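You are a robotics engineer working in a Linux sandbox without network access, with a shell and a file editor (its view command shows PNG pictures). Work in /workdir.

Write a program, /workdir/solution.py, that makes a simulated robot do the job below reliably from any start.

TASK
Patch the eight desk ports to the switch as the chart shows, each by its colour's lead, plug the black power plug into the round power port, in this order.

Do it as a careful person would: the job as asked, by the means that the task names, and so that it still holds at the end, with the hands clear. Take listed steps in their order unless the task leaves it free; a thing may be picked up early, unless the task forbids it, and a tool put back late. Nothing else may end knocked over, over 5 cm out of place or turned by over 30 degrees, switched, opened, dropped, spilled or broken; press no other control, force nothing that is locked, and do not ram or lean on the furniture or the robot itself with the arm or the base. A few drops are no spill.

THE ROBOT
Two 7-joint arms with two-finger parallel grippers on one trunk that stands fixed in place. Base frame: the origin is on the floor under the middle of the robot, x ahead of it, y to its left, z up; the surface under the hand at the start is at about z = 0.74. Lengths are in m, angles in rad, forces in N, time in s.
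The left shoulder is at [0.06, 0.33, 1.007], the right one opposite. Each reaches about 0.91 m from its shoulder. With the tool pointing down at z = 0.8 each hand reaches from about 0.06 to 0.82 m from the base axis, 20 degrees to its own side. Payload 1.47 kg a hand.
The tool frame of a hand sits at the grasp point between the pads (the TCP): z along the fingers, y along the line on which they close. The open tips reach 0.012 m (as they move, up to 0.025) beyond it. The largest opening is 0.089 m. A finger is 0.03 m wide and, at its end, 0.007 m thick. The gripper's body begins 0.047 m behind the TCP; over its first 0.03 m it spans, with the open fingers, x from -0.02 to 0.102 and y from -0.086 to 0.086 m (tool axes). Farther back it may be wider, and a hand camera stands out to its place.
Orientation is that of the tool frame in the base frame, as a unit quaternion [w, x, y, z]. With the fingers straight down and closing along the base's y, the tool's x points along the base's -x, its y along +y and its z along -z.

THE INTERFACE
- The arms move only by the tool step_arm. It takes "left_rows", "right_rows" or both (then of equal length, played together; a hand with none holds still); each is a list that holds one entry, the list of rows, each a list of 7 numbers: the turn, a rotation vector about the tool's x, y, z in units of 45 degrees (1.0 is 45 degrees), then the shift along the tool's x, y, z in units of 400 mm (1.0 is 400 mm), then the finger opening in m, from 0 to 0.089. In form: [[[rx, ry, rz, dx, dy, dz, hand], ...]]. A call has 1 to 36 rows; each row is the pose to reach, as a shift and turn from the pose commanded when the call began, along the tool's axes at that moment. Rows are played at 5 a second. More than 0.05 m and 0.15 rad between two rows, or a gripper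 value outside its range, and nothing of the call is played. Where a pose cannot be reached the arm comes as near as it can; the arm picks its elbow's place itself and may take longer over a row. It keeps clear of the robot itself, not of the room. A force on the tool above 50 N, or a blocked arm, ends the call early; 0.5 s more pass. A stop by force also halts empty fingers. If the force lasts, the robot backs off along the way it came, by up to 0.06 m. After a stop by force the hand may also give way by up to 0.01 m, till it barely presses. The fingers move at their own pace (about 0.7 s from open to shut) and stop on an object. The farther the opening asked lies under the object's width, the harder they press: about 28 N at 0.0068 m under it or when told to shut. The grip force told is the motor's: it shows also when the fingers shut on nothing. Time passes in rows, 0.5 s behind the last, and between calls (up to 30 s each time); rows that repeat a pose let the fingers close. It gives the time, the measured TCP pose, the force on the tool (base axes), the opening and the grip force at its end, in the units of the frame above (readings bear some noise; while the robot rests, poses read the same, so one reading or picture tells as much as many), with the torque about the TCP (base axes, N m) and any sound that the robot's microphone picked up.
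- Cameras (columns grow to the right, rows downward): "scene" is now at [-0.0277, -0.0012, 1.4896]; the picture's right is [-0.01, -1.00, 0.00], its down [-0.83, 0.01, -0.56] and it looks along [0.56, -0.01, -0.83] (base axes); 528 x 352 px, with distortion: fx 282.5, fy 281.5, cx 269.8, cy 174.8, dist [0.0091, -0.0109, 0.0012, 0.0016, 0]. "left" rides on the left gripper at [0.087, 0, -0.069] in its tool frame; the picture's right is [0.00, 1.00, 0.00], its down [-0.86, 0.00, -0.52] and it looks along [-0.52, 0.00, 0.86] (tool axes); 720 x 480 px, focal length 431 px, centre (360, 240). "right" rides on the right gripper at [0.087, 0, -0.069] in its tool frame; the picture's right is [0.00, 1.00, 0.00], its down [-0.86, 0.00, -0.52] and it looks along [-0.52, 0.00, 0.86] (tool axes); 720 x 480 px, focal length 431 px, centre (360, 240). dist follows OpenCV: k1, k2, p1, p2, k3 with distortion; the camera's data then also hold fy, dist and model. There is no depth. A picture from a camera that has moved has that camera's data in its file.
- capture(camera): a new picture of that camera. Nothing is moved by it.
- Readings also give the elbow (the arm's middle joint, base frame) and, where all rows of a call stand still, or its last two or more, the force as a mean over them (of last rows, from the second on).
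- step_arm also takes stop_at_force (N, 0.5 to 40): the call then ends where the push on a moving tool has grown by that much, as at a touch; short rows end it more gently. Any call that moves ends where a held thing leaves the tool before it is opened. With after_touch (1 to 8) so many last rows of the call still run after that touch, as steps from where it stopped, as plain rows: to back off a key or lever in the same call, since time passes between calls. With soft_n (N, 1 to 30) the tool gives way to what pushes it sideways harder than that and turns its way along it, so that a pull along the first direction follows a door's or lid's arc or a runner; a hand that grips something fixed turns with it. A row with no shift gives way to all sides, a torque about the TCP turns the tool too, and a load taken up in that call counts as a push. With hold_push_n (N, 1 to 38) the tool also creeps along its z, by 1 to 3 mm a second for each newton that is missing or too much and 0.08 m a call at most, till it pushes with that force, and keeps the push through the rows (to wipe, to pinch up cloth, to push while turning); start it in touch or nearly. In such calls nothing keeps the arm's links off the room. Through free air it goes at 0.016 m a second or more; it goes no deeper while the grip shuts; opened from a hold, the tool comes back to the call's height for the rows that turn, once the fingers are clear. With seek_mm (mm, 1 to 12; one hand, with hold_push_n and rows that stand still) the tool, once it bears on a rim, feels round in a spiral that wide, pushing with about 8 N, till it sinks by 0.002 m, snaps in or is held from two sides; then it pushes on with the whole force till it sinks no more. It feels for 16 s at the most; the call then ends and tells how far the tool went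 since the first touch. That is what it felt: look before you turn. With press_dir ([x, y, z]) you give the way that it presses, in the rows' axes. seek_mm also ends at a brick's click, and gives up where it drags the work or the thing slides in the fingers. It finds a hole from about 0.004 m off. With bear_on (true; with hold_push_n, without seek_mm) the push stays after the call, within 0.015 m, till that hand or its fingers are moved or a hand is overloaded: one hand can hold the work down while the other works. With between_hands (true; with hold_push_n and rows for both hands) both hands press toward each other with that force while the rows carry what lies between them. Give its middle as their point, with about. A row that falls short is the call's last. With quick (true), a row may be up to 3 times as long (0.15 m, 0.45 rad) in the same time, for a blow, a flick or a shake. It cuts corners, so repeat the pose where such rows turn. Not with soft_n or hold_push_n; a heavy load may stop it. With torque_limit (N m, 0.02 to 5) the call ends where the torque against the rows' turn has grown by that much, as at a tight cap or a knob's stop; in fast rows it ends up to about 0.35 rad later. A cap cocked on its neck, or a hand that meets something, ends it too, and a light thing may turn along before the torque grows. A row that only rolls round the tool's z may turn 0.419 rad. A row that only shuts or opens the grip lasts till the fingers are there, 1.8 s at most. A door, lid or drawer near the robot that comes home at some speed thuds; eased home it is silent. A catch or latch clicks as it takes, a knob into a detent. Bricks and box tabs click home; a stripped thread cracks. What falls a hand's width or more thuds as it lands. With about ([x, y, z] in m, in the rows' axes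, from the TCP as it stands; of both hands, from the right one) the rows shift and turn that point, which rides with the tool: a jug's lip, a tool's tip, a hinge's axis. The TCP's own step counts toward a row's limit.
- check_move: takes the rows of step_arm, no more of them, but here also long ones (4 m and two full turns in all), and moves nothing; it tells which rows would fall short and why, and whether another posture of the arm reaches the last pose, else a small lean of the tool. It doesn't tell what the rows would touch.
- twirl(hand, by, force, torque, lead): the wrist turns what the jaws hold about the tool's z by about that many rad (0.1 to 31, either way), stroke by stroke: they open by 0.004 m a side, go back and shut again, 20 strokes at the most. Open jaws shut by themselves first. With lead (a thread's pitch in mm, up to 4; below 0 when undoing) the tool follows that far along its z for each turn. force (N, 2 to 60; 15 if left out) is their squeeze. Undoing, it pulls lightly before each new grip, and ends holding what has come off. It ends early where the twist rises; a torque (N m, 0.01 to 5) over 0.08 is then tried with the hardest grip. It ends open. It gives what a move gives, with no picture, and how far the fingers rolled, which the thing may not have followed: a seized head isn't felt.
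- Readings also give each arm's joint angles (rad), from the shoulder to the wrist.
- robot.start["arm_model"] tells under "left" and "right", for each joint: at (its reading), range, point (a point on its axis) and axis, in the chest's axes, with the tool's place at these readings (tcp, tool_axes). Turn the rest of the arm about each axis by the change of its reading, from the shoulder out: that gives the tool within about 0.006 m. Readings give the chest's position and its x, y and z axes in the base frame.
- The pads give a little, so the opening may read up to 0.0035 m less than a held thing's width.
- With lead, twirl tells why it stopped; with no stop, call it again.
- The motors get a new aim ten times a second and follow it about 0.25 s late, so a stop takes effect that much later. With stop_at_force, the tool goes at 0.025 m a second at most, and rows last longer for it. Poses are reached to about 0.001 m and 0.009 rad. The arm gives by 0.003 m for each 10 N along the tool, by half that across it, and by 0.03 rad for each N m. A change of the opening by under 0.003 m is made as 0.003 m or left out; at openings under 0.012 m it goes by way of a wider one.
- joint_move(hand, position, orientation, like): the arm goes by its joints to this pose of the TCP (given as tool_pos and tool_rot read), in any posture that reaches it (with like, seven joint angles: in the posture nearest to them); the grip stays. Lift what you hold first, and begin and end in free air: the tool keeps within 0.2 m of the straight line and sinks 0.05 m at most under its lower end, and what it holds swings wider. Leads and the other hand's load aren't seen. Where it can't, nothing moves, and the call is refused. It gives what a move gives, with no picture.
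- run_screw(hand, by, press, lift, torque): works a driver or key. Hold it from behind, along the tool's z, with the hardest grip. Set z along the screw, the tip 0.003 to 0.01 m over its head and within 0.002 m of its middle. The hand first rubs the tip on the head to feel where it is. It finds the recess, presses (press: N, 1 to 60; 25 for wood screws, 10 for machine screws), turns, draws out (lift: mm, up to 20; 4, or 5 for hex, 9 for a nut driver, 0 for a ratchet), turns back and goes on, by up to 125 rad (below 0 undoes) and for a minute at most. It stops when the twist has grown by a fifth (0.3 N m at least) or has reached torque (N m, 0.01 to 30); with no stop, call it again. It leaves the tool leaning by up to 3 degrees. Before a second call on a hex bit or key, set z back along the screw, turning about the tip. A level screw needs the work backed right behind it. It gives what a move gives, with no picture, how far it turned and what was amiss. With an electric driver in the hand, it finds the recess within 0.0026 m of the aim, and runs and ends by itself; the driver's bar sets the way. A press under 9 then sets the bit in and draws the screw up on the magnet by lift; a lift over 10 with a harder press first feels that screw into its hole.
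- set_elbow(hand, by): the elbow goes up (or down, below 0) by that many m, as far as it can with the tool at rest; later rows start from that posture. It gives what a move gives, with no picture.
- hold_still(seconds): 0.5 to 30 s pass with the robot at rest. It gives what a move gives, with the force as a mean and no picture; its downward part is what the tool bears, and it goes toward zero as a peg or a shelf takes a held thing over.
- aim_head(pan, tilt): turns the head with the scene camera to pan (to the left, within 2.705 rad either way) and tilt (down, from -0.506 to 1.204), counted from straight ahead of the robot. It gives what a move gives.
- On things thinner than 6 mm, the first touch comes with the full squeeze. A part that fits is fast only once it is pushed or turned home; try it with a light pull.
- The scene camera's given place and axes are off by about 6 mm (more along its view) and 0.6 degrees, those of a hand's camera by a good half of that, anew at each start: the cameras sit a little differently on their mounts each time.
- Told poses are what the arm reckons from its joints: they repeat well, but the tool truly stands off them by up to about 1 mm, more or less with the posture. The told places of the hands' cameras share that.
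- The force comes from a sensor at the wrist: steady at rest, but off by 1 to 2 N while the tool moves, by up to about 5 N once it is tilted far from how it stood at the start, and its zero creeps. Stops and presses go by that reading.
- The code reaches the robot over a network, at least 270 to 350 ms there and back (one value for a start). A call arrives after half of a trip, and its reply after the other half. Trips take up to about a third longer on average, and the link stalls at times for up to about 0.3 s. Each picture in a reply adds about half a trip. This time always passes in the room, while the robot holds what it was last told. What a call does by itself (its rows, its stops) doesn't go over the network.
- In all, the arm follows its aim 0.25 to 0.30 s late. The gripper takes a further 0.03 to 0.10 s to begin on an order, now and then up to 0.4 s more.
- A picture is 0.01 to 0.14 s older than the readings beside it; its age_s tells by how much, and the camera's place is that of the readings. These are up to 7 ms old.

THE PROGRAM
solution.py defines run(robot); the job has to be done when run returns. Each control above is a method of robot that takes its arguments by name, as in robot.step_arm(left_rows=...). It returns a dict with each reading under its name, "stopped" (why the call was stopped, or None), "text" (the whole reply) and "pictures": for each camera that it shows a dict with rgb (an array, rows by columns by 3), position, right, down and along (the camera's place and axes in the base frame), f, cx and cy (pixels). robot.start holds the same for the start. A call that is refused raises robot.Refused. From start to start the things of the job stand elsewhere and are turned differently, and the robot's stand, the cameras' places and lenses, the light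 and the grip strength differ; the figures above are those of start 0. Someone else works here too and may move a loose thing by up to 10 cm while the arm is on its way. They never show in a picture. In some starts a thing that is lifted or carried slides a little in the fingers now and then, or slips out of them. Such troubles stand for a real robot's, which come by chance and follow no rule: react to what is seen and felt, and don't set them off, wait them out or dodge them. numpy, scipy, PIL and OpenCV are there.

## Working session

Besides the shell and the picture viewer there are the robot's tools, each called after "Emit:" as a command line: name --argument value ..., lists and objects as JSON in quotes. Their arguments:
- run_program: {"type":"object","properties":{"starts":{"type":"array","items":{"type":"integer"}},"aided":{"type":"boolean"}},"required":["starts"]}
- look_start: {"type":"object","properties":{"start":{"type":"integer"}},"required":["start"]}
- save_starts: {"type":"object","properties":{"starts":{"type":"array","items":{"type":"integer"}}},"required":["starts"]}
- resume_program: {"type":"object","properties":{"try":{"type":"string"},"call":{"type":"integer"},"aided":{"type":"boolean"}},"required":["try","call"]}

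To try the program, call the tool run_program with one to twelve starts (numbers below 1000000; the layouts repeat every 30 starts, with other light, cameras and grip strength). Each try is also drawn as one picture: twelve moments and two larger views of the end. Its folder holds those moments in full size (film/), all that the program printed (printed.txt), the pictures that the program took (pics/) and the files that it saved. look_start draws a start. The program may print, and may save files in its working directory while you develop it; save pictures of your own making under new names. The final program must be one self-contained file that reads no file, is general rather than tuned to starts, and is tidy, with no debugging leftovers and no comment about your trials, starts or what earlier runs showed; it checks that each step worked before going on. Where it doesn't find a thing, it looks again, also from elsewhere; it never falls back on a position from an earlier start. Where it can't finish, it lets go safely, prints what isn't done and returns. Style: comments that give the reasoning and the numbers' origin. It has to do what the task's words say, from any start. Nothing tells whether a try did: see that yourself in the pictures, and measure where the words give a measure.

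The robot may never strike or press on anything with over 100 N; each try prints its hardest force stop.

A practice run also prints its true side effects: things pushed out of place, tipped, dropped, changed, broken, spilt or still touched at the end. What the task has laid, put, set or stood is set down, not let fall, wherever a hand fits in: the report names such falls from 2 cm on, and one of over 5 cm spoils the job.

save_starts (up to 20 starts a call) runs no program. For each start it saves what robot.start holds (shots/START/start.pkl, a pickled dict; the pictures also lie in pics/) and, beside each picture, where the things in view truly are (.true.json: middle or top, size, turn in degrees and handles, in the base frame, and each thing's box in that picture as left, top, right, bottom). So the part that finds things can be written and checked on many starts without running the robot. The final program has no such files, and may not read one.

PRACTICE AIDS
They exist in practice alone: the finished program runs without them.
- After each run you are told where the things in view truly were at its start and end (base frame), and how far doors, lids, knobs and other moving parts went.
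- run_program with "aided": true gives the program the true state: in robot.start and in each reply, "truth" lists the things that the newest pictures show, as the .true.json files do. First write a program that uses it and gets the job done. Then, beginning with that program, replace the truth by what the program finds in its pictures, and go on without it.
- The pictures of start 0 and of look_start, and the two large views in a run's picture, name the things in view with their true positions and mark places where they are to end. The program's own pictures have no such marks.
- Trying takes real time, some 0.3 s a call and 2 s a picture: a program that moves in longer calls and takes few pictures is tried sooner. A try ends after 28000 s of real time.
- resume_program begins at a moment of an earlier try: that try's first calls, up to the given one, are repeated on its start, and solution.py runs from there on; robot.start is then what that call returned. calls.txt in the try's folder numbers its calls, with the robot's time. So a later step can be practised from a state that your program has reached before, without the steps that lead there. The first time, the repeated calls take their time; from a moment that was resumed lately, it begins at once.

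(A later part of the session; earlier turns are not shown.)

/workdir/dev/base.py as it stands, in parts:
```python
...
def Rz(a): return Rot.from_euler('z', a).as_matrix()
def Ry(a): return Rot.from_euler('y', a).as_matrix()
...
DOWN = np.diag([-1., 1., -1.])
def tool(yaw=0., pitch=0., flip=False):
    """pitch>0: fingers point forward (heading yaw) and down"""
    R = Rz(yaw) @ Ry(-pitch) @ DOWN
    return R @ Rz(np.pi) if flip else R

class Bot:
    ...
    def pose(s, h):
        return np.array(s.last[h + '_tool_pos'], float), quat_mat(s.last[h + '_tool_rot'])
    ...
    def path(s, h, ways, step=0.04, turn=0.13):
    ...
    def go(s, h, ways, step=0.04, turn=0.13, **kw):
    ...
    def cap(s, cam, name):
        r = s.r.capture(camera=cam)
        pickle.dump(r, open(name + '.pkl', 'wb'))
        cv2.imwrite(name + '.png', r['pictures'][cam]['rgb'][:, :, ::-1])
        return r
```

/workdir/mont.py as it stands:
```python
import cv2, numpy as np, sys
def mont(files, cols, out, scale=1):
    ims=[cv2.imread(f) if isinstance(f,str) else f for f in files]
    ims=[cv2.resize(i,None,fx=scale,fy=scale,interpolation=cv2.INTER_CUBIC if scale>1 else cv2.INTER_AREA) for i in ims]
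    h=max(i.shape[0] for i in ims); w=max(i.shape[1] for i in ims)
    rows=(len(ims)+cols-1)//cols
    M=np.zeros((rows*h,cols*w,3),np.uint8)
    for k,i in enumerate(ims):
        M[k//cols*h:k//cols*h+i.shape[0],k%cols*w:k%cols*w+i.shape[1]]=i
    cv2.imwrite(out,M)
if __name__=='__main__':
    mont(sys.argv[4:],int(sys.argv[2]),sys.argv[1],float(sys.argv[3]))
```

```bash
cd /workdir; ls -R runs/004_start0 | head -70; cut -c1-400 runs/004_start0/printed.txt | head -50; cat runs/004_start0/calls.txt | cut -c1-200 | head
```

```text
runs/004_start0:
calls.txt
film
film.png
l1.pkl
l1.png
l2.pkl
l2.png
l3.pkl
l3.png
pics
printed.txt
r1.pkl
r1.png
r2.pkl
r2.png
r3.pkl
r3.png
r4.pkl
r4.png
r5.pkl
r5.png
r6.pkl
r6.png
s1.pkl
s1.png
s2.pkl
s2.png
s3.pkl
s3.png
solution.py

runs/004_start0/film:
00_0s.png
01_6s.png
02_6s.png
03_6s.png
04_14s.png
05_17s.png
06_24s.png
07_29s.png
08_36s.png
09_36s.png
10_39s.png
11_40s.png

runs/004_start0/pics:
000_left.json
000_left.png
000_right.json
000_right.png
000_scene.json
000_scene.png
004_scene.json
004_scene.png
006_right.json
006_right.png
009_right.json
009_right.png
011_right.json
011_right.png
012_scene.json
012_scene.png
014_right.json
014_right.png
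017_right.json
017_right.png
019_right.json
019_right.png
023_left.json
['Refused', 'start']
[{'name': 'red patch lead', 'centre': [0.423, 0.407, 0.743], 'corners': [[0.336, 0.394, 0.742], [0.524, 0.385, 0.746], [0.525, 0.417, 0.746], [0.338, 0.425, 0.741]], 'top_z': 0.746}, {'name': 'red plug', 'centre': [0.546, 0.416, 0.746], 'size': [0.014, 0.012, 0.046], 'yaw': -93.0, 'tilt': 90, 'foot_top_z': [0.74, 0.752]}, {'name': 'red plug', 'centre': [0.545, 0.383, 0.746], 'size': [0.014, 0.012,
go left t=3.5 p=[0.3012 0.5492 1.0809] err=0.0017 0.0028 F=[-0.3, 0.3, 0.0] w=0.0887 stop=None pics=[] q=[0.88, -1.194, -0.792, 2.105, -0.794, 1.953, -2.985]
clock: 3.5
left_tool_pos: [0.3012, 0.5492, 1.0809]
left_tool_rot: [0.0, 0.0, 1.0, 0.0]
left_contact_force: [-0.3, 0.3, 0.0]
left_torque: [-0.05, -0.05, 0.0]
left_gripper_width: 0.0887
left_finger_force: 0.0
left_joint angles: [0.88, -1.194, -0.792, 2.105, -0.794, 1.953, -2.985]
left_elbow: [-0.0759, 0.553, 1.149]
right_tool_pos: [0.4278, -0.1761, 1.0716]
right_tool_rot: [0.002, -0.002, 1.0, 0.0]
right_contact_force: [-0.2, 0.2, 0.1]
right_torque: [-0.03, -0.03, 0.0]
right_gripper_width: 0.0887
right_finger_force: 0.1
right_joint angles: [1.457, -0.461, -0.845, 2.011, -0.342, 1.454, -2.436]
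right_elbow: [0.088, -0.4329, 1.2851]
left joints allow a turn about the tool's z of: [0.524, -6.283]
chest position: [-0.0001, -0.0, 1.0071]
chest axes: [[1.0, 0.0, 0.0], [0.0, 1.0, 0.0], [0.0, 0.0, 1.0]]
head pan, tilt: [-0.016, 0.976]
dict_keys(['stopped', 'text', 'clock', 'left_tool_pos', 'left_tool_rot', 'left_contact_force', 'left_torque', 'left_gripper_width', 'left_finger_force', 'left_joint angles', 'left_elbow', 'right_tool_pos', 'right_tool_rot', 'right_contact_force', 'right_torque', 'right_gripper_width', 'right_finger_force', 'right_joint angles', 'right_elbow', "left joints allow a turn about the tool's z of", 'ches
go right t=6.0 p=[ 0.3496 -0.4506  1.0802] err=0.0007 0.0028 F=[0.2, 0.3, 0.4] w=0.0887 stop=None pics=[] q=[1.012, -1.061, -0.768, 2.164, -0.675, 1.815, -2.768]
taken
dict_keys(['stopped', 'text', 'taken', 'truth', 'pictures'])
[{'name': 'red patch lead', 'centre': [0.423, 0.407, 0.743], 'corners': [[0.336, 0.394, 0.742], [0.524, 0.385, 0.746], [0.525, 0.417, 0.746], [0.338, 0.425, 0.741]], 'top_z': 0.746}, {'name': 'red plug', 'centre': [0.546, 0.416, 0.746], 'size': [0.014, 0.012, 0.046], 'yaw': -93.0, 'tilt': 90, 'foot_top_z': [0.74, 0.752]}, {'name': 'red plug', 'centre': [0.545, 0.383, 0.746], 'size': [0.014, 0.012,
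go right t=10.9 p=[0.4007 0.0284 0.9499] err=0.0017 0.0059 F=[-0.2, -0.6, -1.1] w=0.0887 stop=None pics=[] q=[1.386, -0.073, -0.442, 2.274, -0.66, 0.74, -1.747]
go right t=13.8 p=[0.4695 0.03   0.8707] err=0.0009 0.0021 F=[-0.2, -0.9, -1.6] w=0.0887 stop=None pics=[] q=[1.381, 0.239, -0.588, 2.243, -1.094, 0.417, -1.344]
go right t=15.9 p=[ 0.5098 -0.0507  0.8295] err=0.0009 0.0056 F=[-0.3, -0.9, -1.4] w=0.0887 stop=None pics=[] q=[1.166, 0.293, -0.623, 2.313, -1.075, 0.182, -1.508]
go right t=19.7 p=[0.5999 0.0296 0.9203] err=0.0005 0.0093 F=[-0.2, -0.9, -1.0] w=0.0887 stop=None pics=[] q=[1.061, 0.419, -0.459, 1.873, -0.424, 0.452, -2.112]
go right t=23.6 p=[ 0.6292 -0.2453  0.79  ] err=0.0009 0.0045 F=[-0.2, 0.2, -0.2] w=0.0887 stop=None pics=[] q=[0.267, 0.578, -0.134, 1.784, 0.099, 0.789, -3.054]
go right t=25.6 p=[ 0.72   -0.2002  0.8205] err=0.0005 0.0060 F=[0.1, 0.5, 0.4] w=0.0887 stop=None pics=[] q=[0.227, 0.869, -0.051, 1.18, 0.038, 1.096, -2.962]
go right t=29.4 p=[ 0.4998 -0.3003  0.9999] err=0.0004 0.0057 F=[-0.1, 0.2, 0.2] w=0.0887 stop=None pics=[] q=[0.147, -0.115, -0.073, 2.073, -0.014, 1.185, -3.06]
go left t=33.5 p=[0.5109 0.2269 0.7903] err=0.0010 0.0028 F=[-0.3, 0.3, 0.2] w=0.0887 stop=None pics=[] q=[2.147, -0.843, -1.841, 2.187, -1.033, 0.991, -2.215]
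go left t=35.7 p=[0.4503 0.2263 0.8002] err=0.0008 0.0046 F=[0.6, -0.2, 0.5] w=0.0887 stop=None pics=[] q=[1.805, -0.613, -1.632, 2.594, -1.384, 0.642, -1.859]
go left t=38.3 p=[0.5003 0.2493 1.0012] err=0.0014 0.0029 F=[1.6, -0.5, 0.9] w=0.0887 stop=None pics=[] q=[1.187, -0.838, -0.927, 2.672, -1.707, 0.71, -1.719]
1 3.5 s step_arm
2 6.0 s step_arm
3 6.4 s capture
4 10.9 s step_arm
5 11.3 s capture
6 13.8 s step_arm
7 14.1 s capture
8 15.9 s step_arm
9 16.3 s capture
10 16.8 s capture
```

```bash
cd /workdir; R=runs/004_start0; python3 mont.py v/a.png 2 1 $R/{r1,r2,r3,r4,r5,r6}.png; python3 mont.py v/b.png 2 1 $R/{l1,l2,l3,s1,s2,s3}.png
```

```text
(no output)
```

View /workdir/v/a.png

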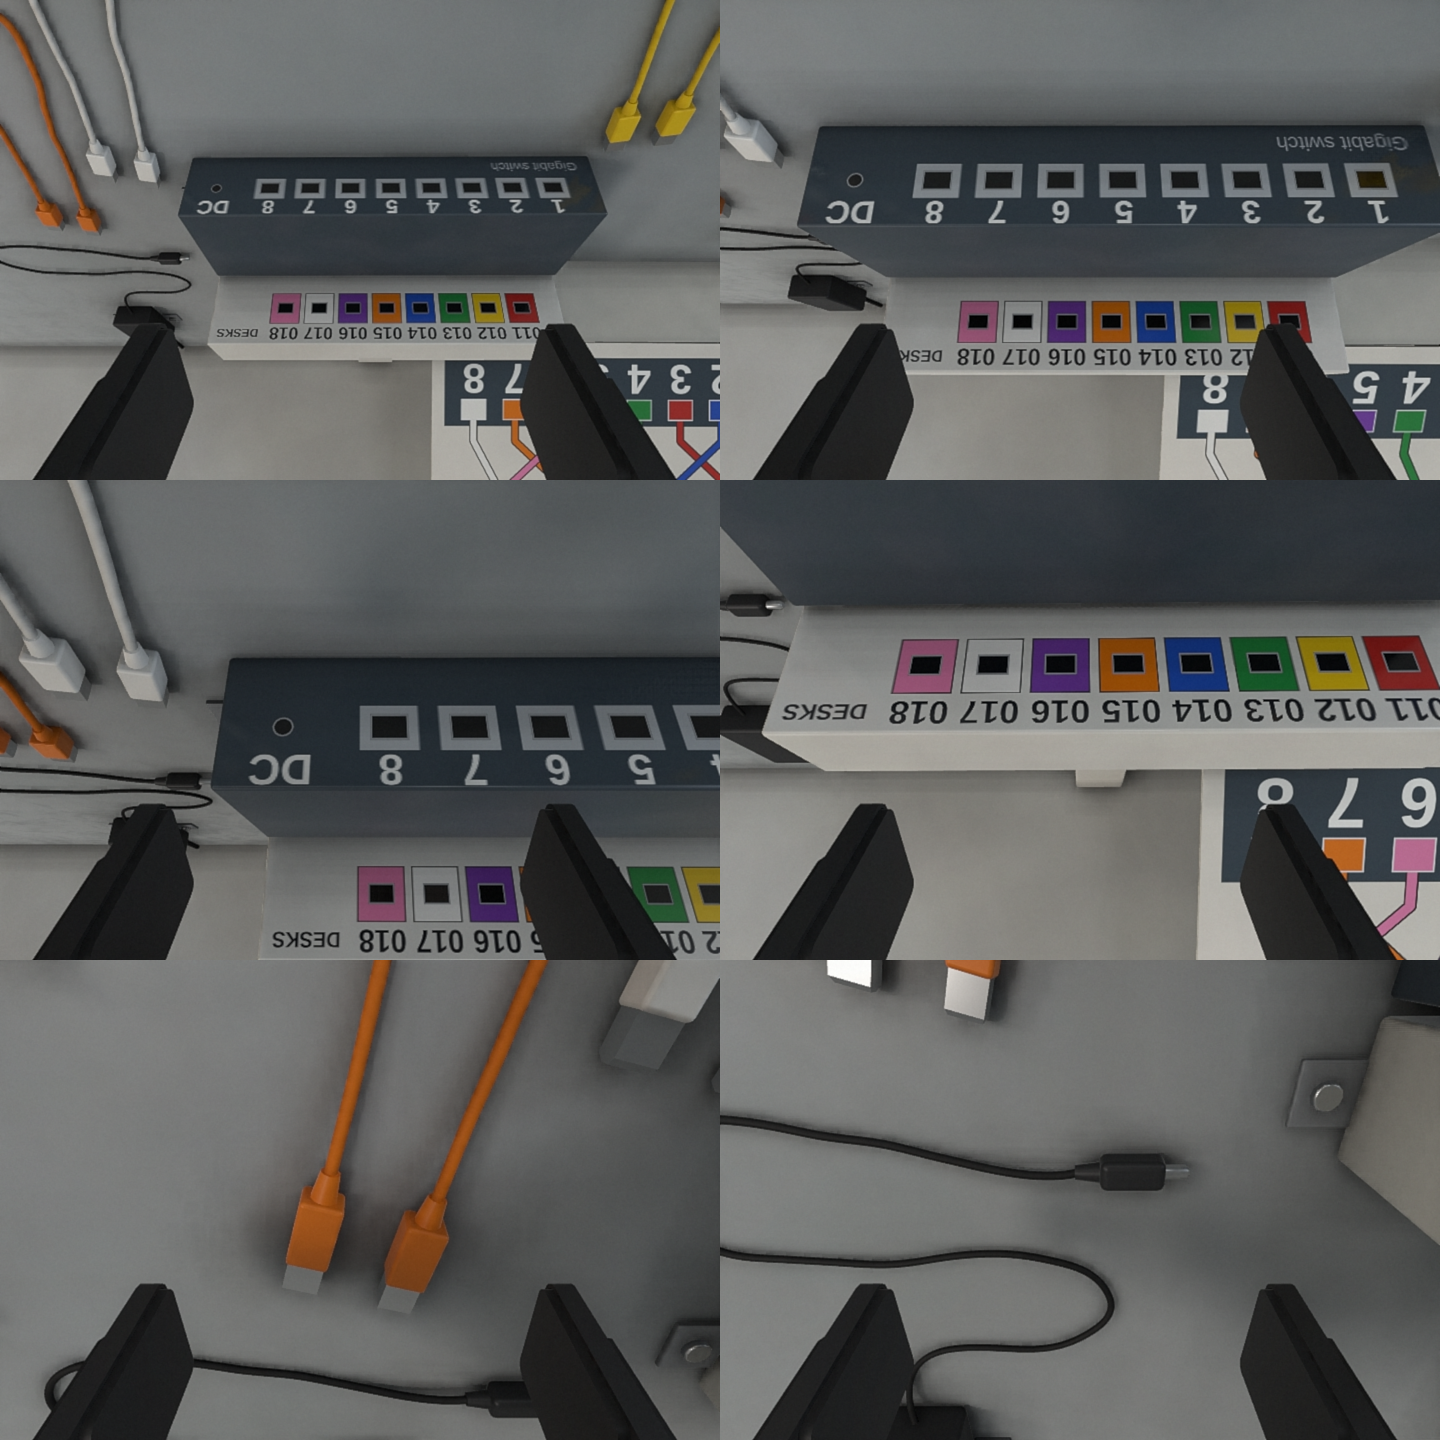

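View /workdir/v/b.png

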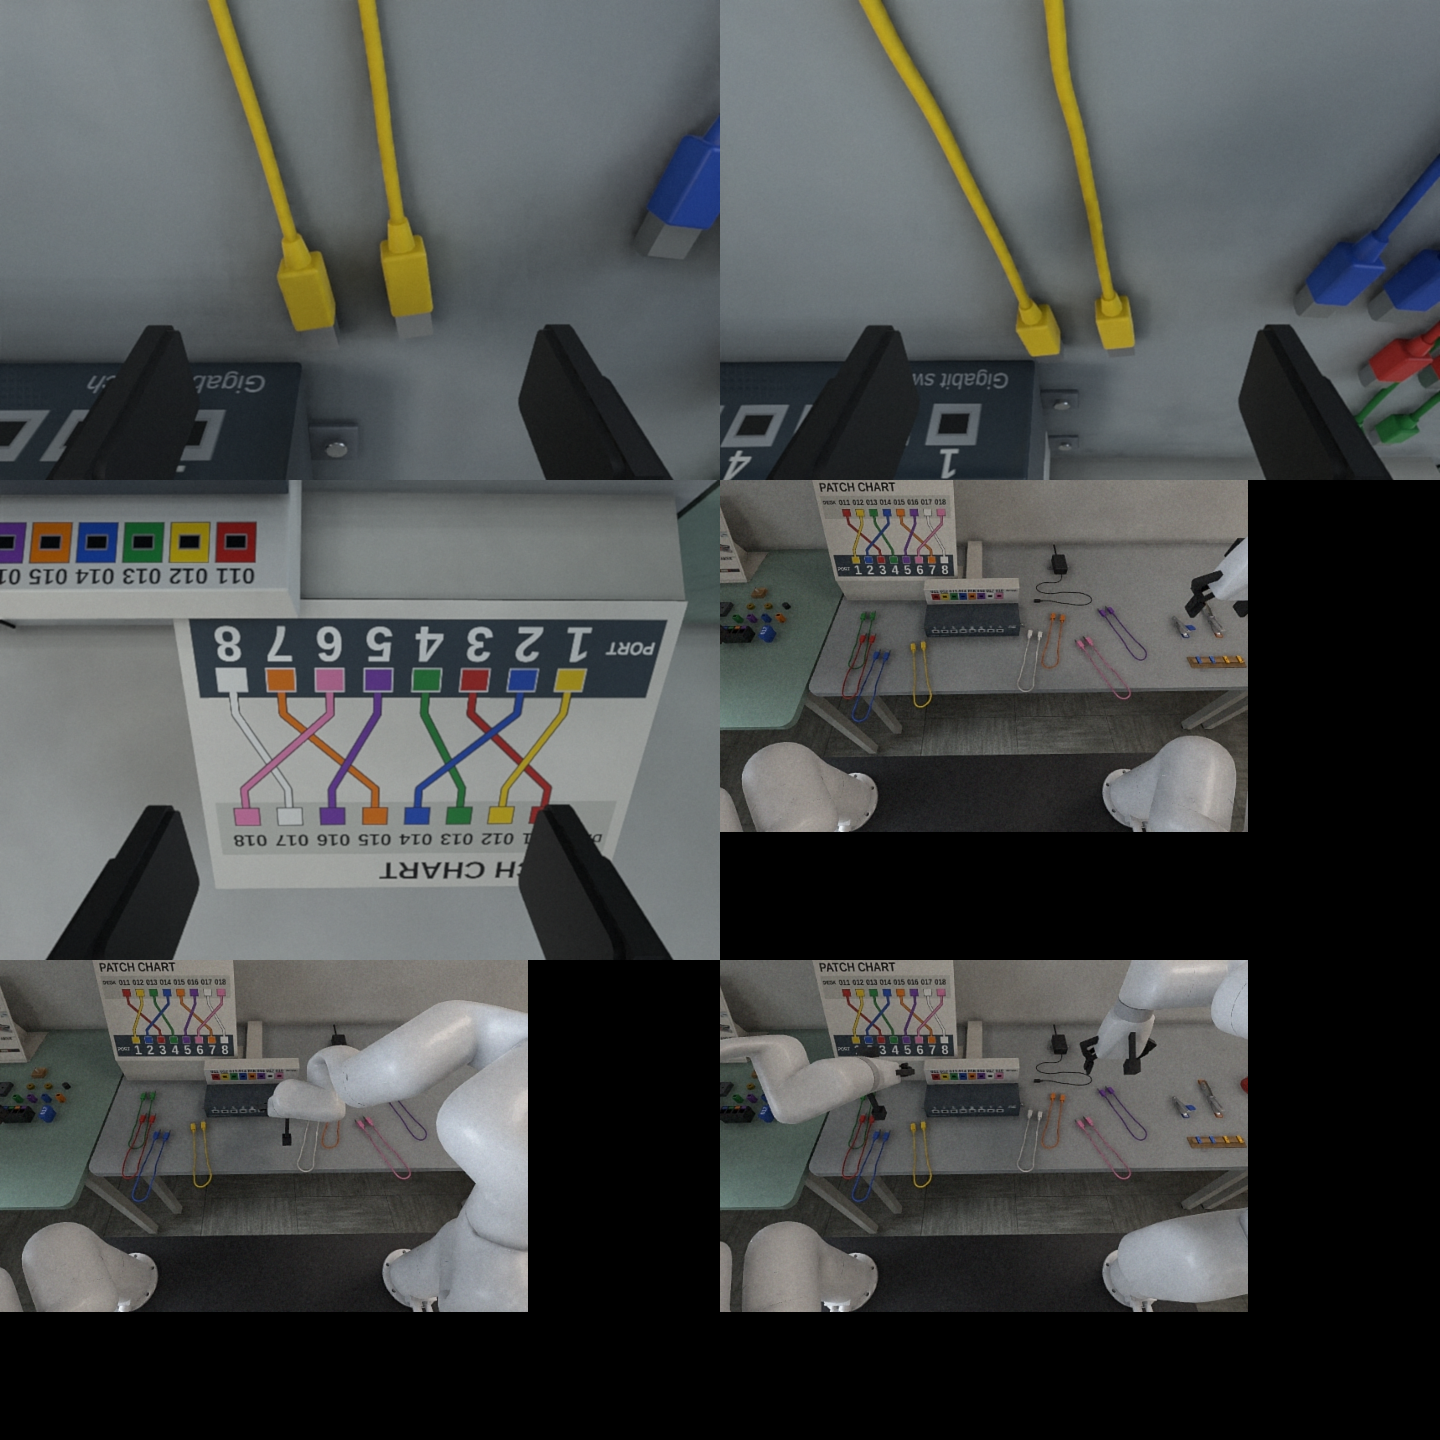

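View /workdir/runs/004_start0/film.png

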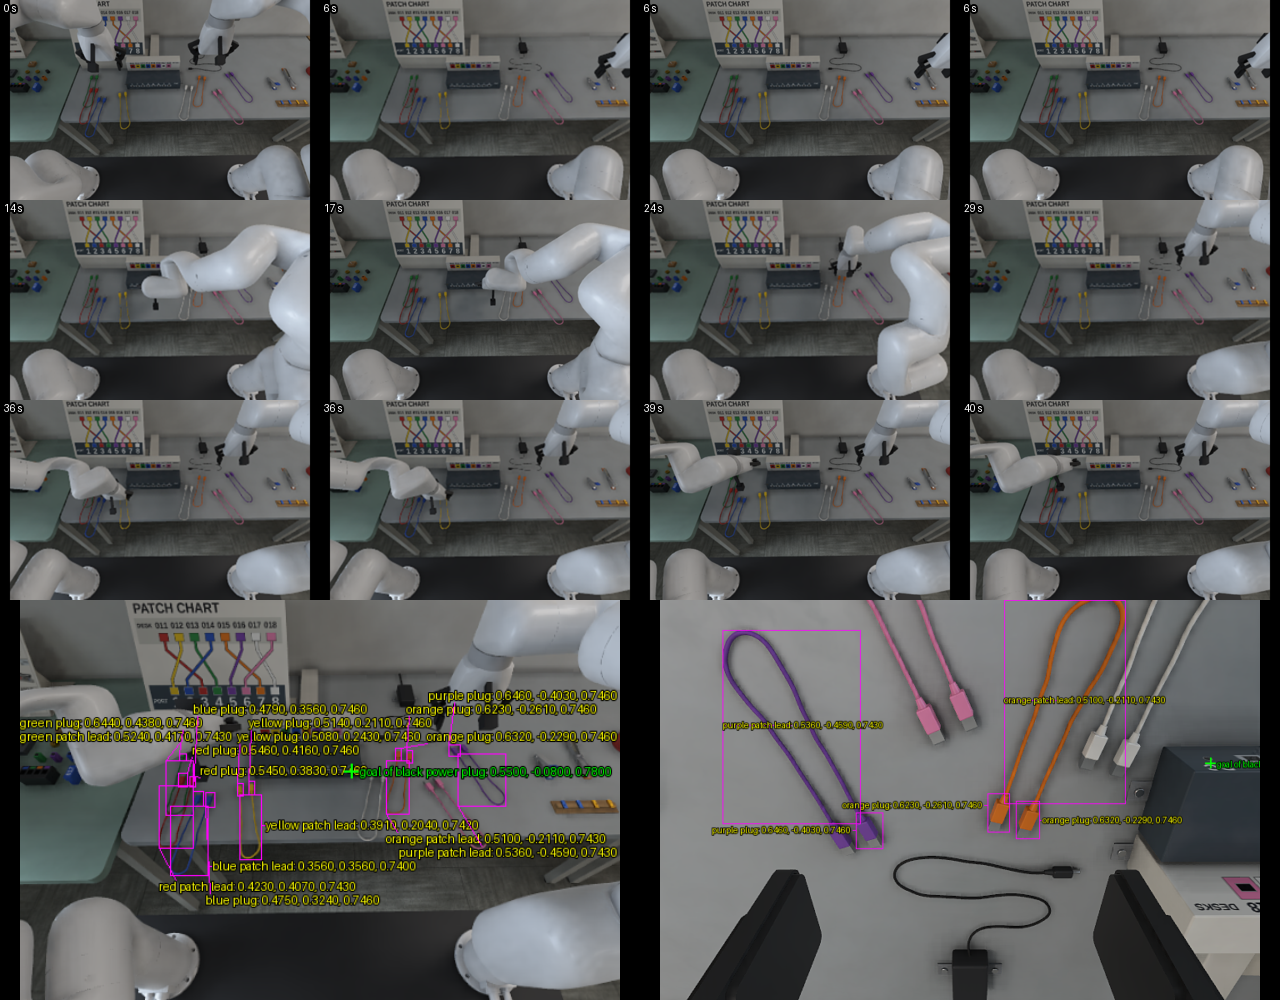

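```bash
cd /workdir; cat > dev/geo.py <<'E'
import numpy as np, pickle, cv2, json
def load(f):
    if f.endswith('.pkl'):
        r=pickle.load(open(f,'rb')); return list(r['pictures'].values())[0]
    p=json.load(open(f[:-4]+'.json')); p['rgb']=cv2.imread(f)[:,:,::-1].copy()
    for k in ('position','right','down','along'): p[k]=np.array(p[k])
    return p
def ray(p,u,v):
    d=p['along']+p['right']*(u-p['cx'])/p['f']+p['down']*(v-p['cy'])/p.get('fy',p['f']); return d/np.linalg.norm(d)
def tri(obs):
    A=np.zeros((3,3));b=np.zeros(3)
    for p,u,v in obs:
        d=ray(p,u,v);M=np.eye(3)-np.outer(d,d);A+=M;b+=M@p['position']
    X=np.linalg.solve(A,b); return X,[np.round(proj(p,X)-[u,v],1) for p,u,v in obs]
def proj(p,X):
    d=np.asarray(X)-p['position']; z=d@p['along']
    return np.stack([p['cx']+p['f']*(d@p['right'])/z,p['cy']+p.get('fy',p['f'])*(d@p['down'])/z],-1)
def hit(p,u,v,ax,val):
    d=ray(p,u,v); return p['position']+d*(val-p['position'][ax])/d[ax]
def rect(p,o,a,b,na,nb,res):
    A,B=np.meshgrid(np.arange(na)*res,np.arange(nb)*res)
    uv=proj(p,np.array(o)+A[...,None]*np.array(a)+B[...,None]*np.array(b)).astype(np.float32)
    return cv2.remap(p['rgb'],uv[...,0],uv[...,1],cv2.INTER_CUBIC)
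E
python3 - <<'E'
import sys; sys.path.insert(0,'dev')
from geo import *
np.set_printoptions(precision=4,suppress=True)
R='runs/004_start0/'
r1,r2,r3,r4,r5,r6,l1,l2,l3=[load(R+n+'.pkl') for n in 'r1 r2 r3 r4 r5 r6 l1 l2 l3'.split()]
print('DC',tri([(r1,216,188),(r2,855-720,180),(r3,283,726-480)]))
print('8',tri([(r1,270,188),(r2,937-720,180),(r3,389,727-480)]))
print('5',tri([(r1,391,188),(r2,1123-720,180),(r3,630,728-480)]))
print('1',tri([(r1,552,187),(r2,1372-720,180),(l2,955-720,424)]))
print('018',tri([(r1,286,308),(r2,978-720,321),(r3,381,893-480),(r4,926-720,665-480)]))
print('011',tri([(r1,521,308),(r4,1400-720,661-480),(l3,235,541-480)]))
print('sw top front R',tri([(r1,178,215),(r2,798-720,227),(r3,212,785-480)]))
print('sw bot front R',tri([(r1,192,157),(r2,820-720,127),(r3,230,659-480)]))
print('sw top front L',tri([(r1,607,213),(r2,1440-720,215)]))
print('sw top back R',tri([(r1,217,276),(r2,888-720,278),(r3,268,838-480),(r4,805-720,605-480)]))
print('panel top front R',tri([(r1,208,344),(r4,762-720,735-480)]))
print('panel top back R',tri([(r1,227,360),(r4,820-720,770-480)]))
for n,(u,v) in dict(y1=(570,680-480),w8=(232,680-480),p18=(247,817-480)).items(): print(n,ray(l3,u,v),l3['position'])
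E
```

```text
DC (array([ 0.5477, -0.0789,  0.7717]), [array([ 0. , -0.2]), array([0.2, 0.1]), array([-0.2,  0.2])])
8 (array([ 0.5473, -0.0386,  0.772 ]), [array([-0.3, -0.2]), array([0.4, 0.4]), array([ 0. , -0.3])])
5 (array([0.5466, 0.0518, 0.7724]), [array([-0.1, -0.3]), array([0.2, 0.9]), array([-0.2, -0.6])])
1 (array([0.5447, 0.1708, 0.7733]), [array([ 0.3, -0.1]), array([-0.4,  1. ]), array([-0.1, -0.9])])
018 (array([ 0.6523, -0.0381,  0.8251]), [array([-0.7, -0.4]), array([0.1, 0.7]), array([ 0. , -0.1]), array([1.2, 0. ])])
011 (array([0.6479, 0.1695, 0.8273]), [array([-1.,  0.]), array([1.8, 0.7]), array([ 0.5, -0.6])])
sw top front R (array([ 0.5501, -0.1032,  0.7945]), [array([-0. ,  0.1]), array([ 0.3, -1.3]), array([-0.3,  1.6])])
sw bot front R (array([ 0.5491, -0.1032,  0.7406]), [array([0.3, 0.4]), array([-0.6, -0.2]), array([ 0. , -0.5])])
sw top front L (array([0.5673, 0.2197, 0.7814]), [array([-0.3,  0.2]), array([ 0.5, -0.3])])
sw top back R (array([ 0.649 , -0.1015,  0.7954]), [array([ 1.8, -0.2]), array([ 0.7, -0.5]), array([ 0.9, -1.9]), array([-6.3,  2.5])])
panel top front R (array([ 0.6515, -0.1009,  0.8587]), [array([-0.1,  0.3]), array([ 0.3, -0.6])])
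panel top back R (array([ 0.6802, -0.0914,  0.8645]), [array([-0.1,  0.2]), array([ 0.1, -0.4])])
y1 [ 0.8796  0.4335 -0.1962] [0.3921 0.2493 0.9751]
w8 [ 0.9346 -0.2872 -0.21  ] [0.3921 0.2493 0.9751]
p18 [ 0.9635 -0.2519  0.0903] [0.3921 0.2493 0.9751]
```

```bash
cd /workdir; ls -la --time-style=full-iso runs/004_start0/*.pkl solution.py runs/004_start0/film.png | head -20; python3 - <<'E'
import sys; sys.path.insert(0,'dev')
from geo import *
from mont import mont
np.set_printoptions(precision=4,suppress=True)
R='runs/004_start0/'
r1,r2,r3,r4,r5,r6,l1,l2,l3=[load(R+n+'.pkl') for n in 'r1 r2 r3 r4 r5 r6 l1 l2 l3'.split()]
def grid(im,res,step=0.005):
    im=np.ascontiguousarray(im[:,:,::-1])
    n=int(round(step/res))
    for k in range(0,im.shape[1],n): cv2.line(im,(k,0),(k,10 if (k//n)%2 else 20),(0,255,255),1)
    for k in range(0,im.shape[0],n): cv2.line(im,(0,k),(10 if (k//n)%2 else 20,k),(0,255,255),1)
    return im
a=grid(rect(r3,[0.5475,-0.02,0.795],[0,-1,0],[0,0,-1],700,400,1e-4),1e-4)
b=grid(rect(r4,[0.6523,0.01,0.845],[0,-1,0],[0,0,-1],700,400,1e-4),1e-4)
h=np.radians(-16); d=np.array([np.cos(h),np.sin(h),0]); n=np.array([np.sin(h),-np.cos(h),0])
c=grid(rect(r5,np.array([0.623,-0.261,0.752])-0.035*d-0.02*n,d,n,700,400,1e-4),1e-4)
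e=grid(rect(r6,[0.71,-0.20,0.746],[0,1,0],[1,0,0],700,400,1e-4),1e-4)
print(hit(r6,1133-720,1170-960,2,0.746))
p=hit(r6,1133-720,1170-960,2,0.746)
e=grid(rect(r6,p-[0.02,0.035,0],[0,1,0],[1,0,0],700,400,1e-4),1e-4)
mont([a,b,c,e],2,'v/a.png')
E
```

```text
-rw-r--r-- 1 agent agent 1216997 1970-01-01 00:00:00.000000000 +0000 runs/004_start0/film.png
-rw-r--r-- 1 agent agent 1039877 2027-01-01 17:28:02.632128294 +0000 runs/004_start0/l1.pkl
-rw-r--r-- 1 agent agent 1039877 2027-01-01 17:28:04.684764852 +0000 runs/004_start0/l2.pkl
-rw-r--r-- 1 agent agent 1039877 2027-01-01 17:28:06.826251293 +0000 runs/004_start0/l3.pkl
-rw-r--r-- 1 agent agent 1039878 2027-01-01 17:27:43.990765119 +0000 runs/004_start0/r1.pkl
-rw-r--r-- 1 agent agent 1039878 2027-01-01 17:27:46.312137931 +0000 runs/004_start0/r2.pkl
-rw-r--r-- 1 agent agent 1039878 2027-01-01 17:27:48.145681852 +0000 runs/004_start0/r3.pkl
-rw-r--r-- 1 agent agent 1039951 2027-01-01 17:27:51.673231765 +0000 runs/004_start0/r4.pkl
-rw-r--r-- 1 agent agent 1039878 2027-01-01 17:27:55.240551267 +0000 runs/004_start0/r5.pkl
-rw-r--r-- 1 agent agent 1039878 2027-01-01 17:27:57.076416860 +0000 runs/004_start0/r6.pkl
-rw-r--r-- 1 agent agent  560754 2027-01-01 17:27:40.616370337 +0000 runs/004_start0/s1.pkl
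-rw-r--r-- 1 agent agent  560754 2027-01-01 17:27:48.848590705 +0000 runs/004_start0/s2.pkl
-rw-r--r-- 1 agent agent  560755 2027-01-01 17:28:07.574941519 +0000 runs/004_start0/s3.pkl
-rw-r--r-- 1 agent agent    4214 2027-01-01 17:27:23.836700705 +0000 solution.py
[ 0.706  -0.1796  0.746 ]
```

View /workdir/v/a.png

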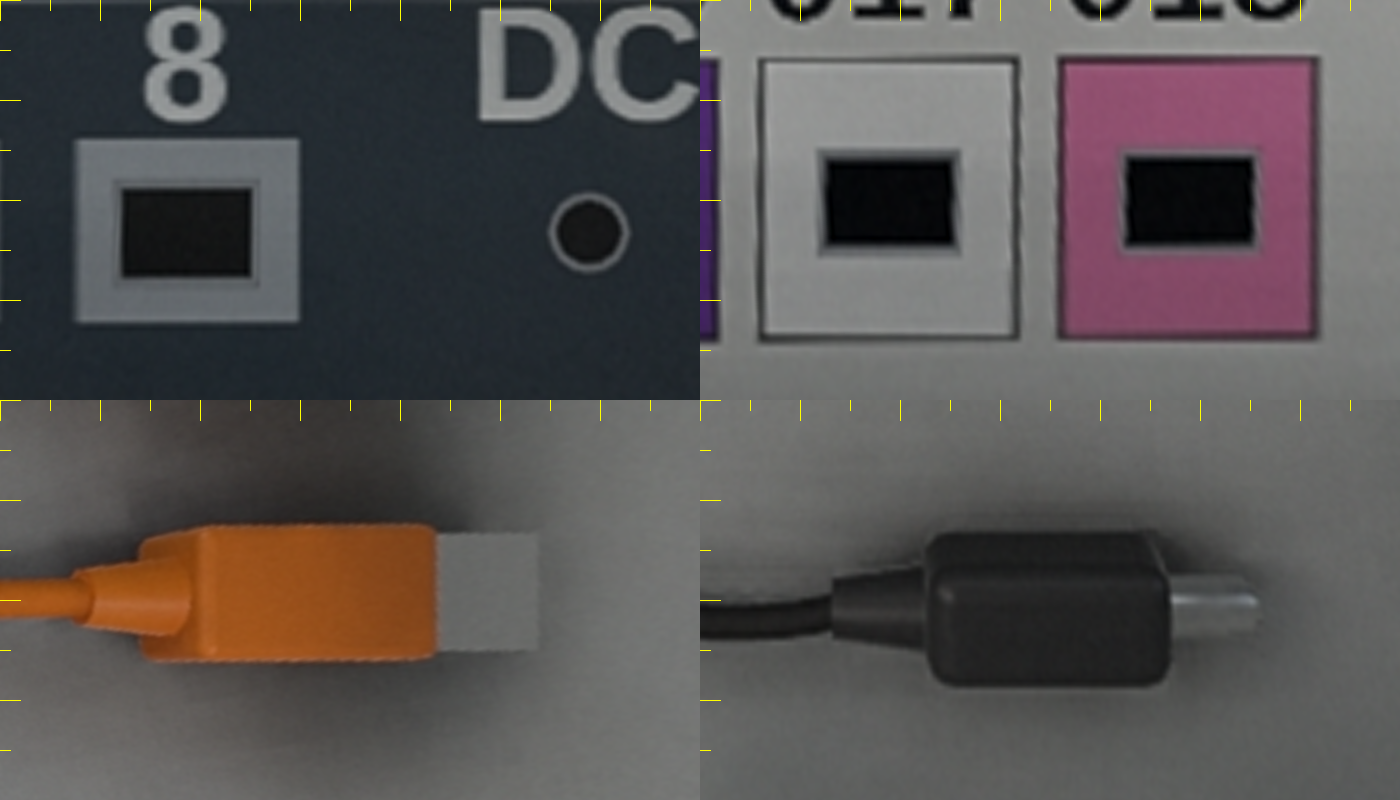

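```bash
cd /workdir; cat > dev/e2.py <<'E'
def run(robot):
    b = Bot(robot)
    b.go('right', [([0.42, -0.12, 0.88], Rz(np.radians(70)) @ Ry(-0.8) @ DOWN, None)])
    h = np.radians(11); d = np.array([np.cos(h), np.sin(h), 0])
    c = np.array([0.514, 0.211, 0]) - 0.007 * d
    b.go('left', [(c + [0, 0, 0.85], tool(h), 0.028), (c + [0, 0, 0.785], None, None)])
    b.cap('left', 'a1'); b.cap('right', 'b1')
    b.go('left', [(c + [0, 0, 0.755], None, None)], step=0.002, stop_at_force=4)
    p = b.pose('left')[0]
    b.go('left', [(c + [0, 0, p[2] + 0.003], None, None)])
    b.go('left', [(None, None, 0.0), (None, None, 0.0)])
    print(b.last['text'])
    b.cap('left', 'a2'); b.cap('right', 'b2')
    z = b.cmd['left'][0][2]
    b.go('left', [(c + [-0.02, 0, z + 0.10], None, None)], step=0.02)
    b.cap('left', 'a3'); b.cap('right', 'b3')
    h = np.radians(0.7); d = np.array([np.cos(h), np.sin(h), 0])
    port = np.array([0.5447, 0.1712, 0.7725])
    t = port + [0, 0, z - 0.746]
    b.go('left', [(t - 0.04 * d + [0, 0, 0.03], tool(h), None), (t - 0.036 * d, None, None)], step=0.02)
    b.cap('left', 'a4'); b.cap('right', 'b4')
    b.go('left', [(t - 0.012 * d, None, None)], step=0.002, stop_at_force=25)
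    print(b.last['text'])
    b.cap('left', 'a5'); b.cap('right', 'b5')
E
cat dev/base.py dev/e2.py > solution.py
```

```text
(no output)
```

Emit:
run_program --starts '[0]'

```text
start 0: the program ran to its end; ended at 25 s after 18 calls; force stops 0; side effects: net yellow lead b is still touched; picture: runs/005_start0/film.png
truly, at the start (base frame, m): red patch lead middle [0.423, 0.407, 0.743]; red plug middle [0.546, 0.416, 0.746], turned -93.0 degrees; red plug middle [0.545, 0.383, 0.746], turned -94.0 degrees; yellow patch lead middle [0.391, 0.204, 0.742]; yellow plug middle [0.508, 0.243, 0.746], turned -79.0 degrees; yellow plug middle [0.514, 0.211, 0.746], turned -79.0 degrees; green patch lead middle [0.524, 0.417, 0.743]; green plug middle [0.644, 0.438, 0.746], turned -89.0 degrees; green plug middle [0.648, 0.405, 0.746], turned -88.0 degrees; blue patch lead middle [0.356, 0.356, 0.74]; blue plug middle [0.479, 0.356, 0.746], turned -97.0 degrees; blue plug middle [0.475, 0.324, 0.746], turned -97.0 degrees; orange patch lead middle [0.51, -0.211, 0.743]; orange plug middle [0.632, -0.229, 0.746], turned -106.0 degrees; orange plug middle [0.623, -0.261, 0.746], turned -106.0 degrees; purple patch lead middle [0.536, -0.459, 0.743]
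truly, at the end (base frame, m): red patch lead middle [0.423, 0.407, 0.743]; red plug middle [0.546, 0.416, 0.746], turned -93.0 degrees; red plug middle [0.545, 0.383, 0.746], turned -94.0 degrees; yellow patch lead middle [0.403, 0.185, 0.748]; yellow plug middle [0.509, 0.243, 0.746], turned -78.0 degrees; yellow plug middle [0.535, 0.17, 0.772], turned -89.0 degrees; green patch lead middle [0.524, 0.417, 0.743]; green plug middle [0.644, 0.438, 0.746], turned -89.0 degrees; green plug middle [0.648, 0.405, 0.746], turned -88.0 degrees; blue patch lead middle [0.356, 0.356, 0.74]; blue plug middle [0.479, 0.356, 0.746], turned -97.0 degrees; blue plug middle [0.475, 0.324, 0.746], turned -97.0 degrees; orange patch lead middle [0.51, -0.211, 0.743]; white patch lead middle [0.434, -0.128, 0.743]; white plug middle [0.557, -0.141, 0.746], turned -104.0 degrees; white plug middle [0.549, -0.173, 0.746], turned -104.0 degrees
right_joint angles: [1.648, -1.642, -1.499, 2.681, -1.553, 0.922, -3.067]
right_elbow: [0.1351, -0.6179, 0.9899]
left joints allow a turn about the tool's z of: [0.349, -6.283]
chest position: [-0.0001, -0.0, 1.0071]
chest axes: [[1.0, 0.0, 0.0], [0.0, 1.0, 0.0], [0.0, 0.0, 1.0]]
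head pan, tilt: [-0.016, 0.976]
go left t=15.7 p=[0.4865 0.2101 0.8726] err=0.0009 0.0020 F=[-0.1, 0.1, 0.0] w=0.0136 stop=None pics=[] q=[0.572, 0.044, -0.3, 2.285, 0.017, 0.815, -2.693]
go left t=18.9 p=[0.5087 0.1707 0.7987] err=0.0001 0.0071 F=[0.3, 0.1, -0.1] w=0.0136 stop=None pics=[] q=[0.56, 0.291, -0.222, 2.215, 0.112, 0.644, -2.868]
go left t=23.3 p=[0.5278 0.1701 0.7984] err=0.0050 0.0108 F=[-10.4, -0.4, 5.1] w=0.0136 stop=None pics=[] q=[0.536, 0.347, -0.213, 2.129, 0.124, 0.684, -2.892]
clock: 23.3
left_tool_pos: [0.5278, 0.1701, 0.7984]
left_tool_rot: [-0.005, -0.006, 1.0, -0.002]
left_contact_force: [-10.4, -0.4, 5.1]
left_torque: [-0.05, 0.09, -0.01]
left_gripper_width: 0.0136
left_finger_force: 28.0
left_joint angles: [0.536, 0.347, -0.213, 2.129, 0.124, 0.684, -2.892]
left_elbow: [0.193, 0.2641, 1.2649]
right_tool_pos: [0.4202, -0.125, 0.8951]
right_tool_rot: [0.298, -0.493, 0.79, 0.208]
right_contact_force: [0.5, -0.8, 0.1]
right_torque: [0.07, 0.05, 0.07]
right_gripper_width: 0.0887
right_finger_force: 0.1
right_joint angles: [1.648, -1.642, -1.499, 2.681, -1.553, 0.922, -3.067]
right_elbow: [0.1351, -0.6179, 0.9899]
left joints allow a turn about the tool's z of: [0.175, -6.283]
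chest position: [-0.0004, -0.0, 1.0071]
chest axes: [[1.0, 0.0, 0.0003], [0.0, 1.0, 0.0], [-0.0003, 0.0, 1.0]]
head pan, tilt: [-0.016, 0.976]
clock: 23.3
left_tool_pos: [0.5278, 0.1701, 0.7984]
left_tool_rot: [-0.005, -0.006, 1.0, -0.002]
left_contact_force: [-10.4, -0.4, 5.1]
left_torque: [-0.05, 0.09, -0.01]
left_gripper_width: 0.0136
left_finger_force: 28.0
left_joint angles: [0.536, 0.347, -0.213, 2.129, 0.124, 0.684, -2.892]
left_elbow: [0.193, 0.2641, 1.2649]
right_tool_pos: [0.4202, -0.125, 0.8951]
right_tool_rot: [0.298, -0.493, 0.79, 0.208]
right_contact_force: [0.5, -0.8, 0.1]
right_torque: [0.07, 0.05, 0.07]
right_gripper_width: 0.0887
right_finger_force: 0.1
right_joint angles: [1.648, -1.642, -1.499, 2.681, -1.553, 0.922, -3.067]
right_elbow: [0.1351, -0.6179, 0.9899]
left joints allow a turn about the tool's z of: [0.175, -6.283]
chest position: [-0.0004, -0.0, 1.0071]
chest axes: [[1.0, 0.0, 0.0003], [0.0, 1.0, 0.0], [-0.0003, 0.0, 1.0]]
head pan, tilt: [-0.016, 0.976]
```

```bash
cd /workdir; R=runs/005_start0; grep -E '^go|sound|click|stop' $R/printed.txt | cut -c1-220; python3 mont.py v/a.png 2 1 $R/{a2,b2,a3,b3,a4,b4,a5,b5}.png
```

```text
go right t=3.0 p=[ 0.4203 -0.1246  0.8948] err=0.0155 0.1116 F=[0.5, -0.9, 0.0] w=0.0887 stop=None pics=[] q=[1.648, -1.646, -1.501, 2.681, -1.555, 0.923, -3.07]
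go left t=5.5 p=[0.5081 0.2097 0.7852] err=0.0010 0.0038 F=[0.3, 0.0, -0.2] w=0.0279 stop=None pics=[] q=[0.56, 0.298, -0.293, 2.264, 0.15, 0.597, -2.8]
go left t=9.7 p=[0.5076 0.2095 0.7691] err=0.0141 0.0043 F=[0.1, 0.3, 0.5] w=0.0279 stop=stopped in row 11 (left hand): the force on the tool changed by as much as was asked; the commanded pose now lies on the row's line
stopped in row 11 (left hand): the force on the tool changed by as much as was asked; the commanded pose now lies on the row's line, as far along as the tool got
go left t=10.7 p=[0.5063 0.2094 0.7722] err=0.0009 0.0035 F=[0.1, 0.1, 0.0] w=0.0279 stop=None pics=[] q=[0.548, 0.326, -0.278, 2.272, 0.164, 0.56, -2.808]
go left t=12.4 p=[0.5064 0.2094 0.7721] err=0.0008 0.0035 F=[0.1, 0.1, -0.2] w=0.0136 stop=None pics=[] q=[0.548, 0.326, -0.278, 2.272, 0.164, 0.56, -2.808]
go left t=15.7 p=[0.4865 0.2101 0.8726] err=0.0009 0.0020 F=[-0.1, 0.1, 0.0] w=0.0136 stop=None pics=[] q=[0.572, 0.044, -0.3, 2.285, 0.017, 0.815, -2.693]
go left t=18.9 p=[0.5087 0.1707 0.7987] err=0.0001 0.0071 F=[0.3, 0.1, -0.1] w=0.0136 stop=None pics=[] q=[0.56, 0.291, -0.222, 2.215, 0.112, 0.644, -2.868]
go left t=23.3 p=[0.5278 0.1701 0.7984] err=0.0050 0.0108 F=[-10.4, -0.4, 5.1] w=0.0136 stop=None pics=[] q=[0.536, 0.347, -0.213, 2.129, 0.124, 0.684, -2.892]
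```

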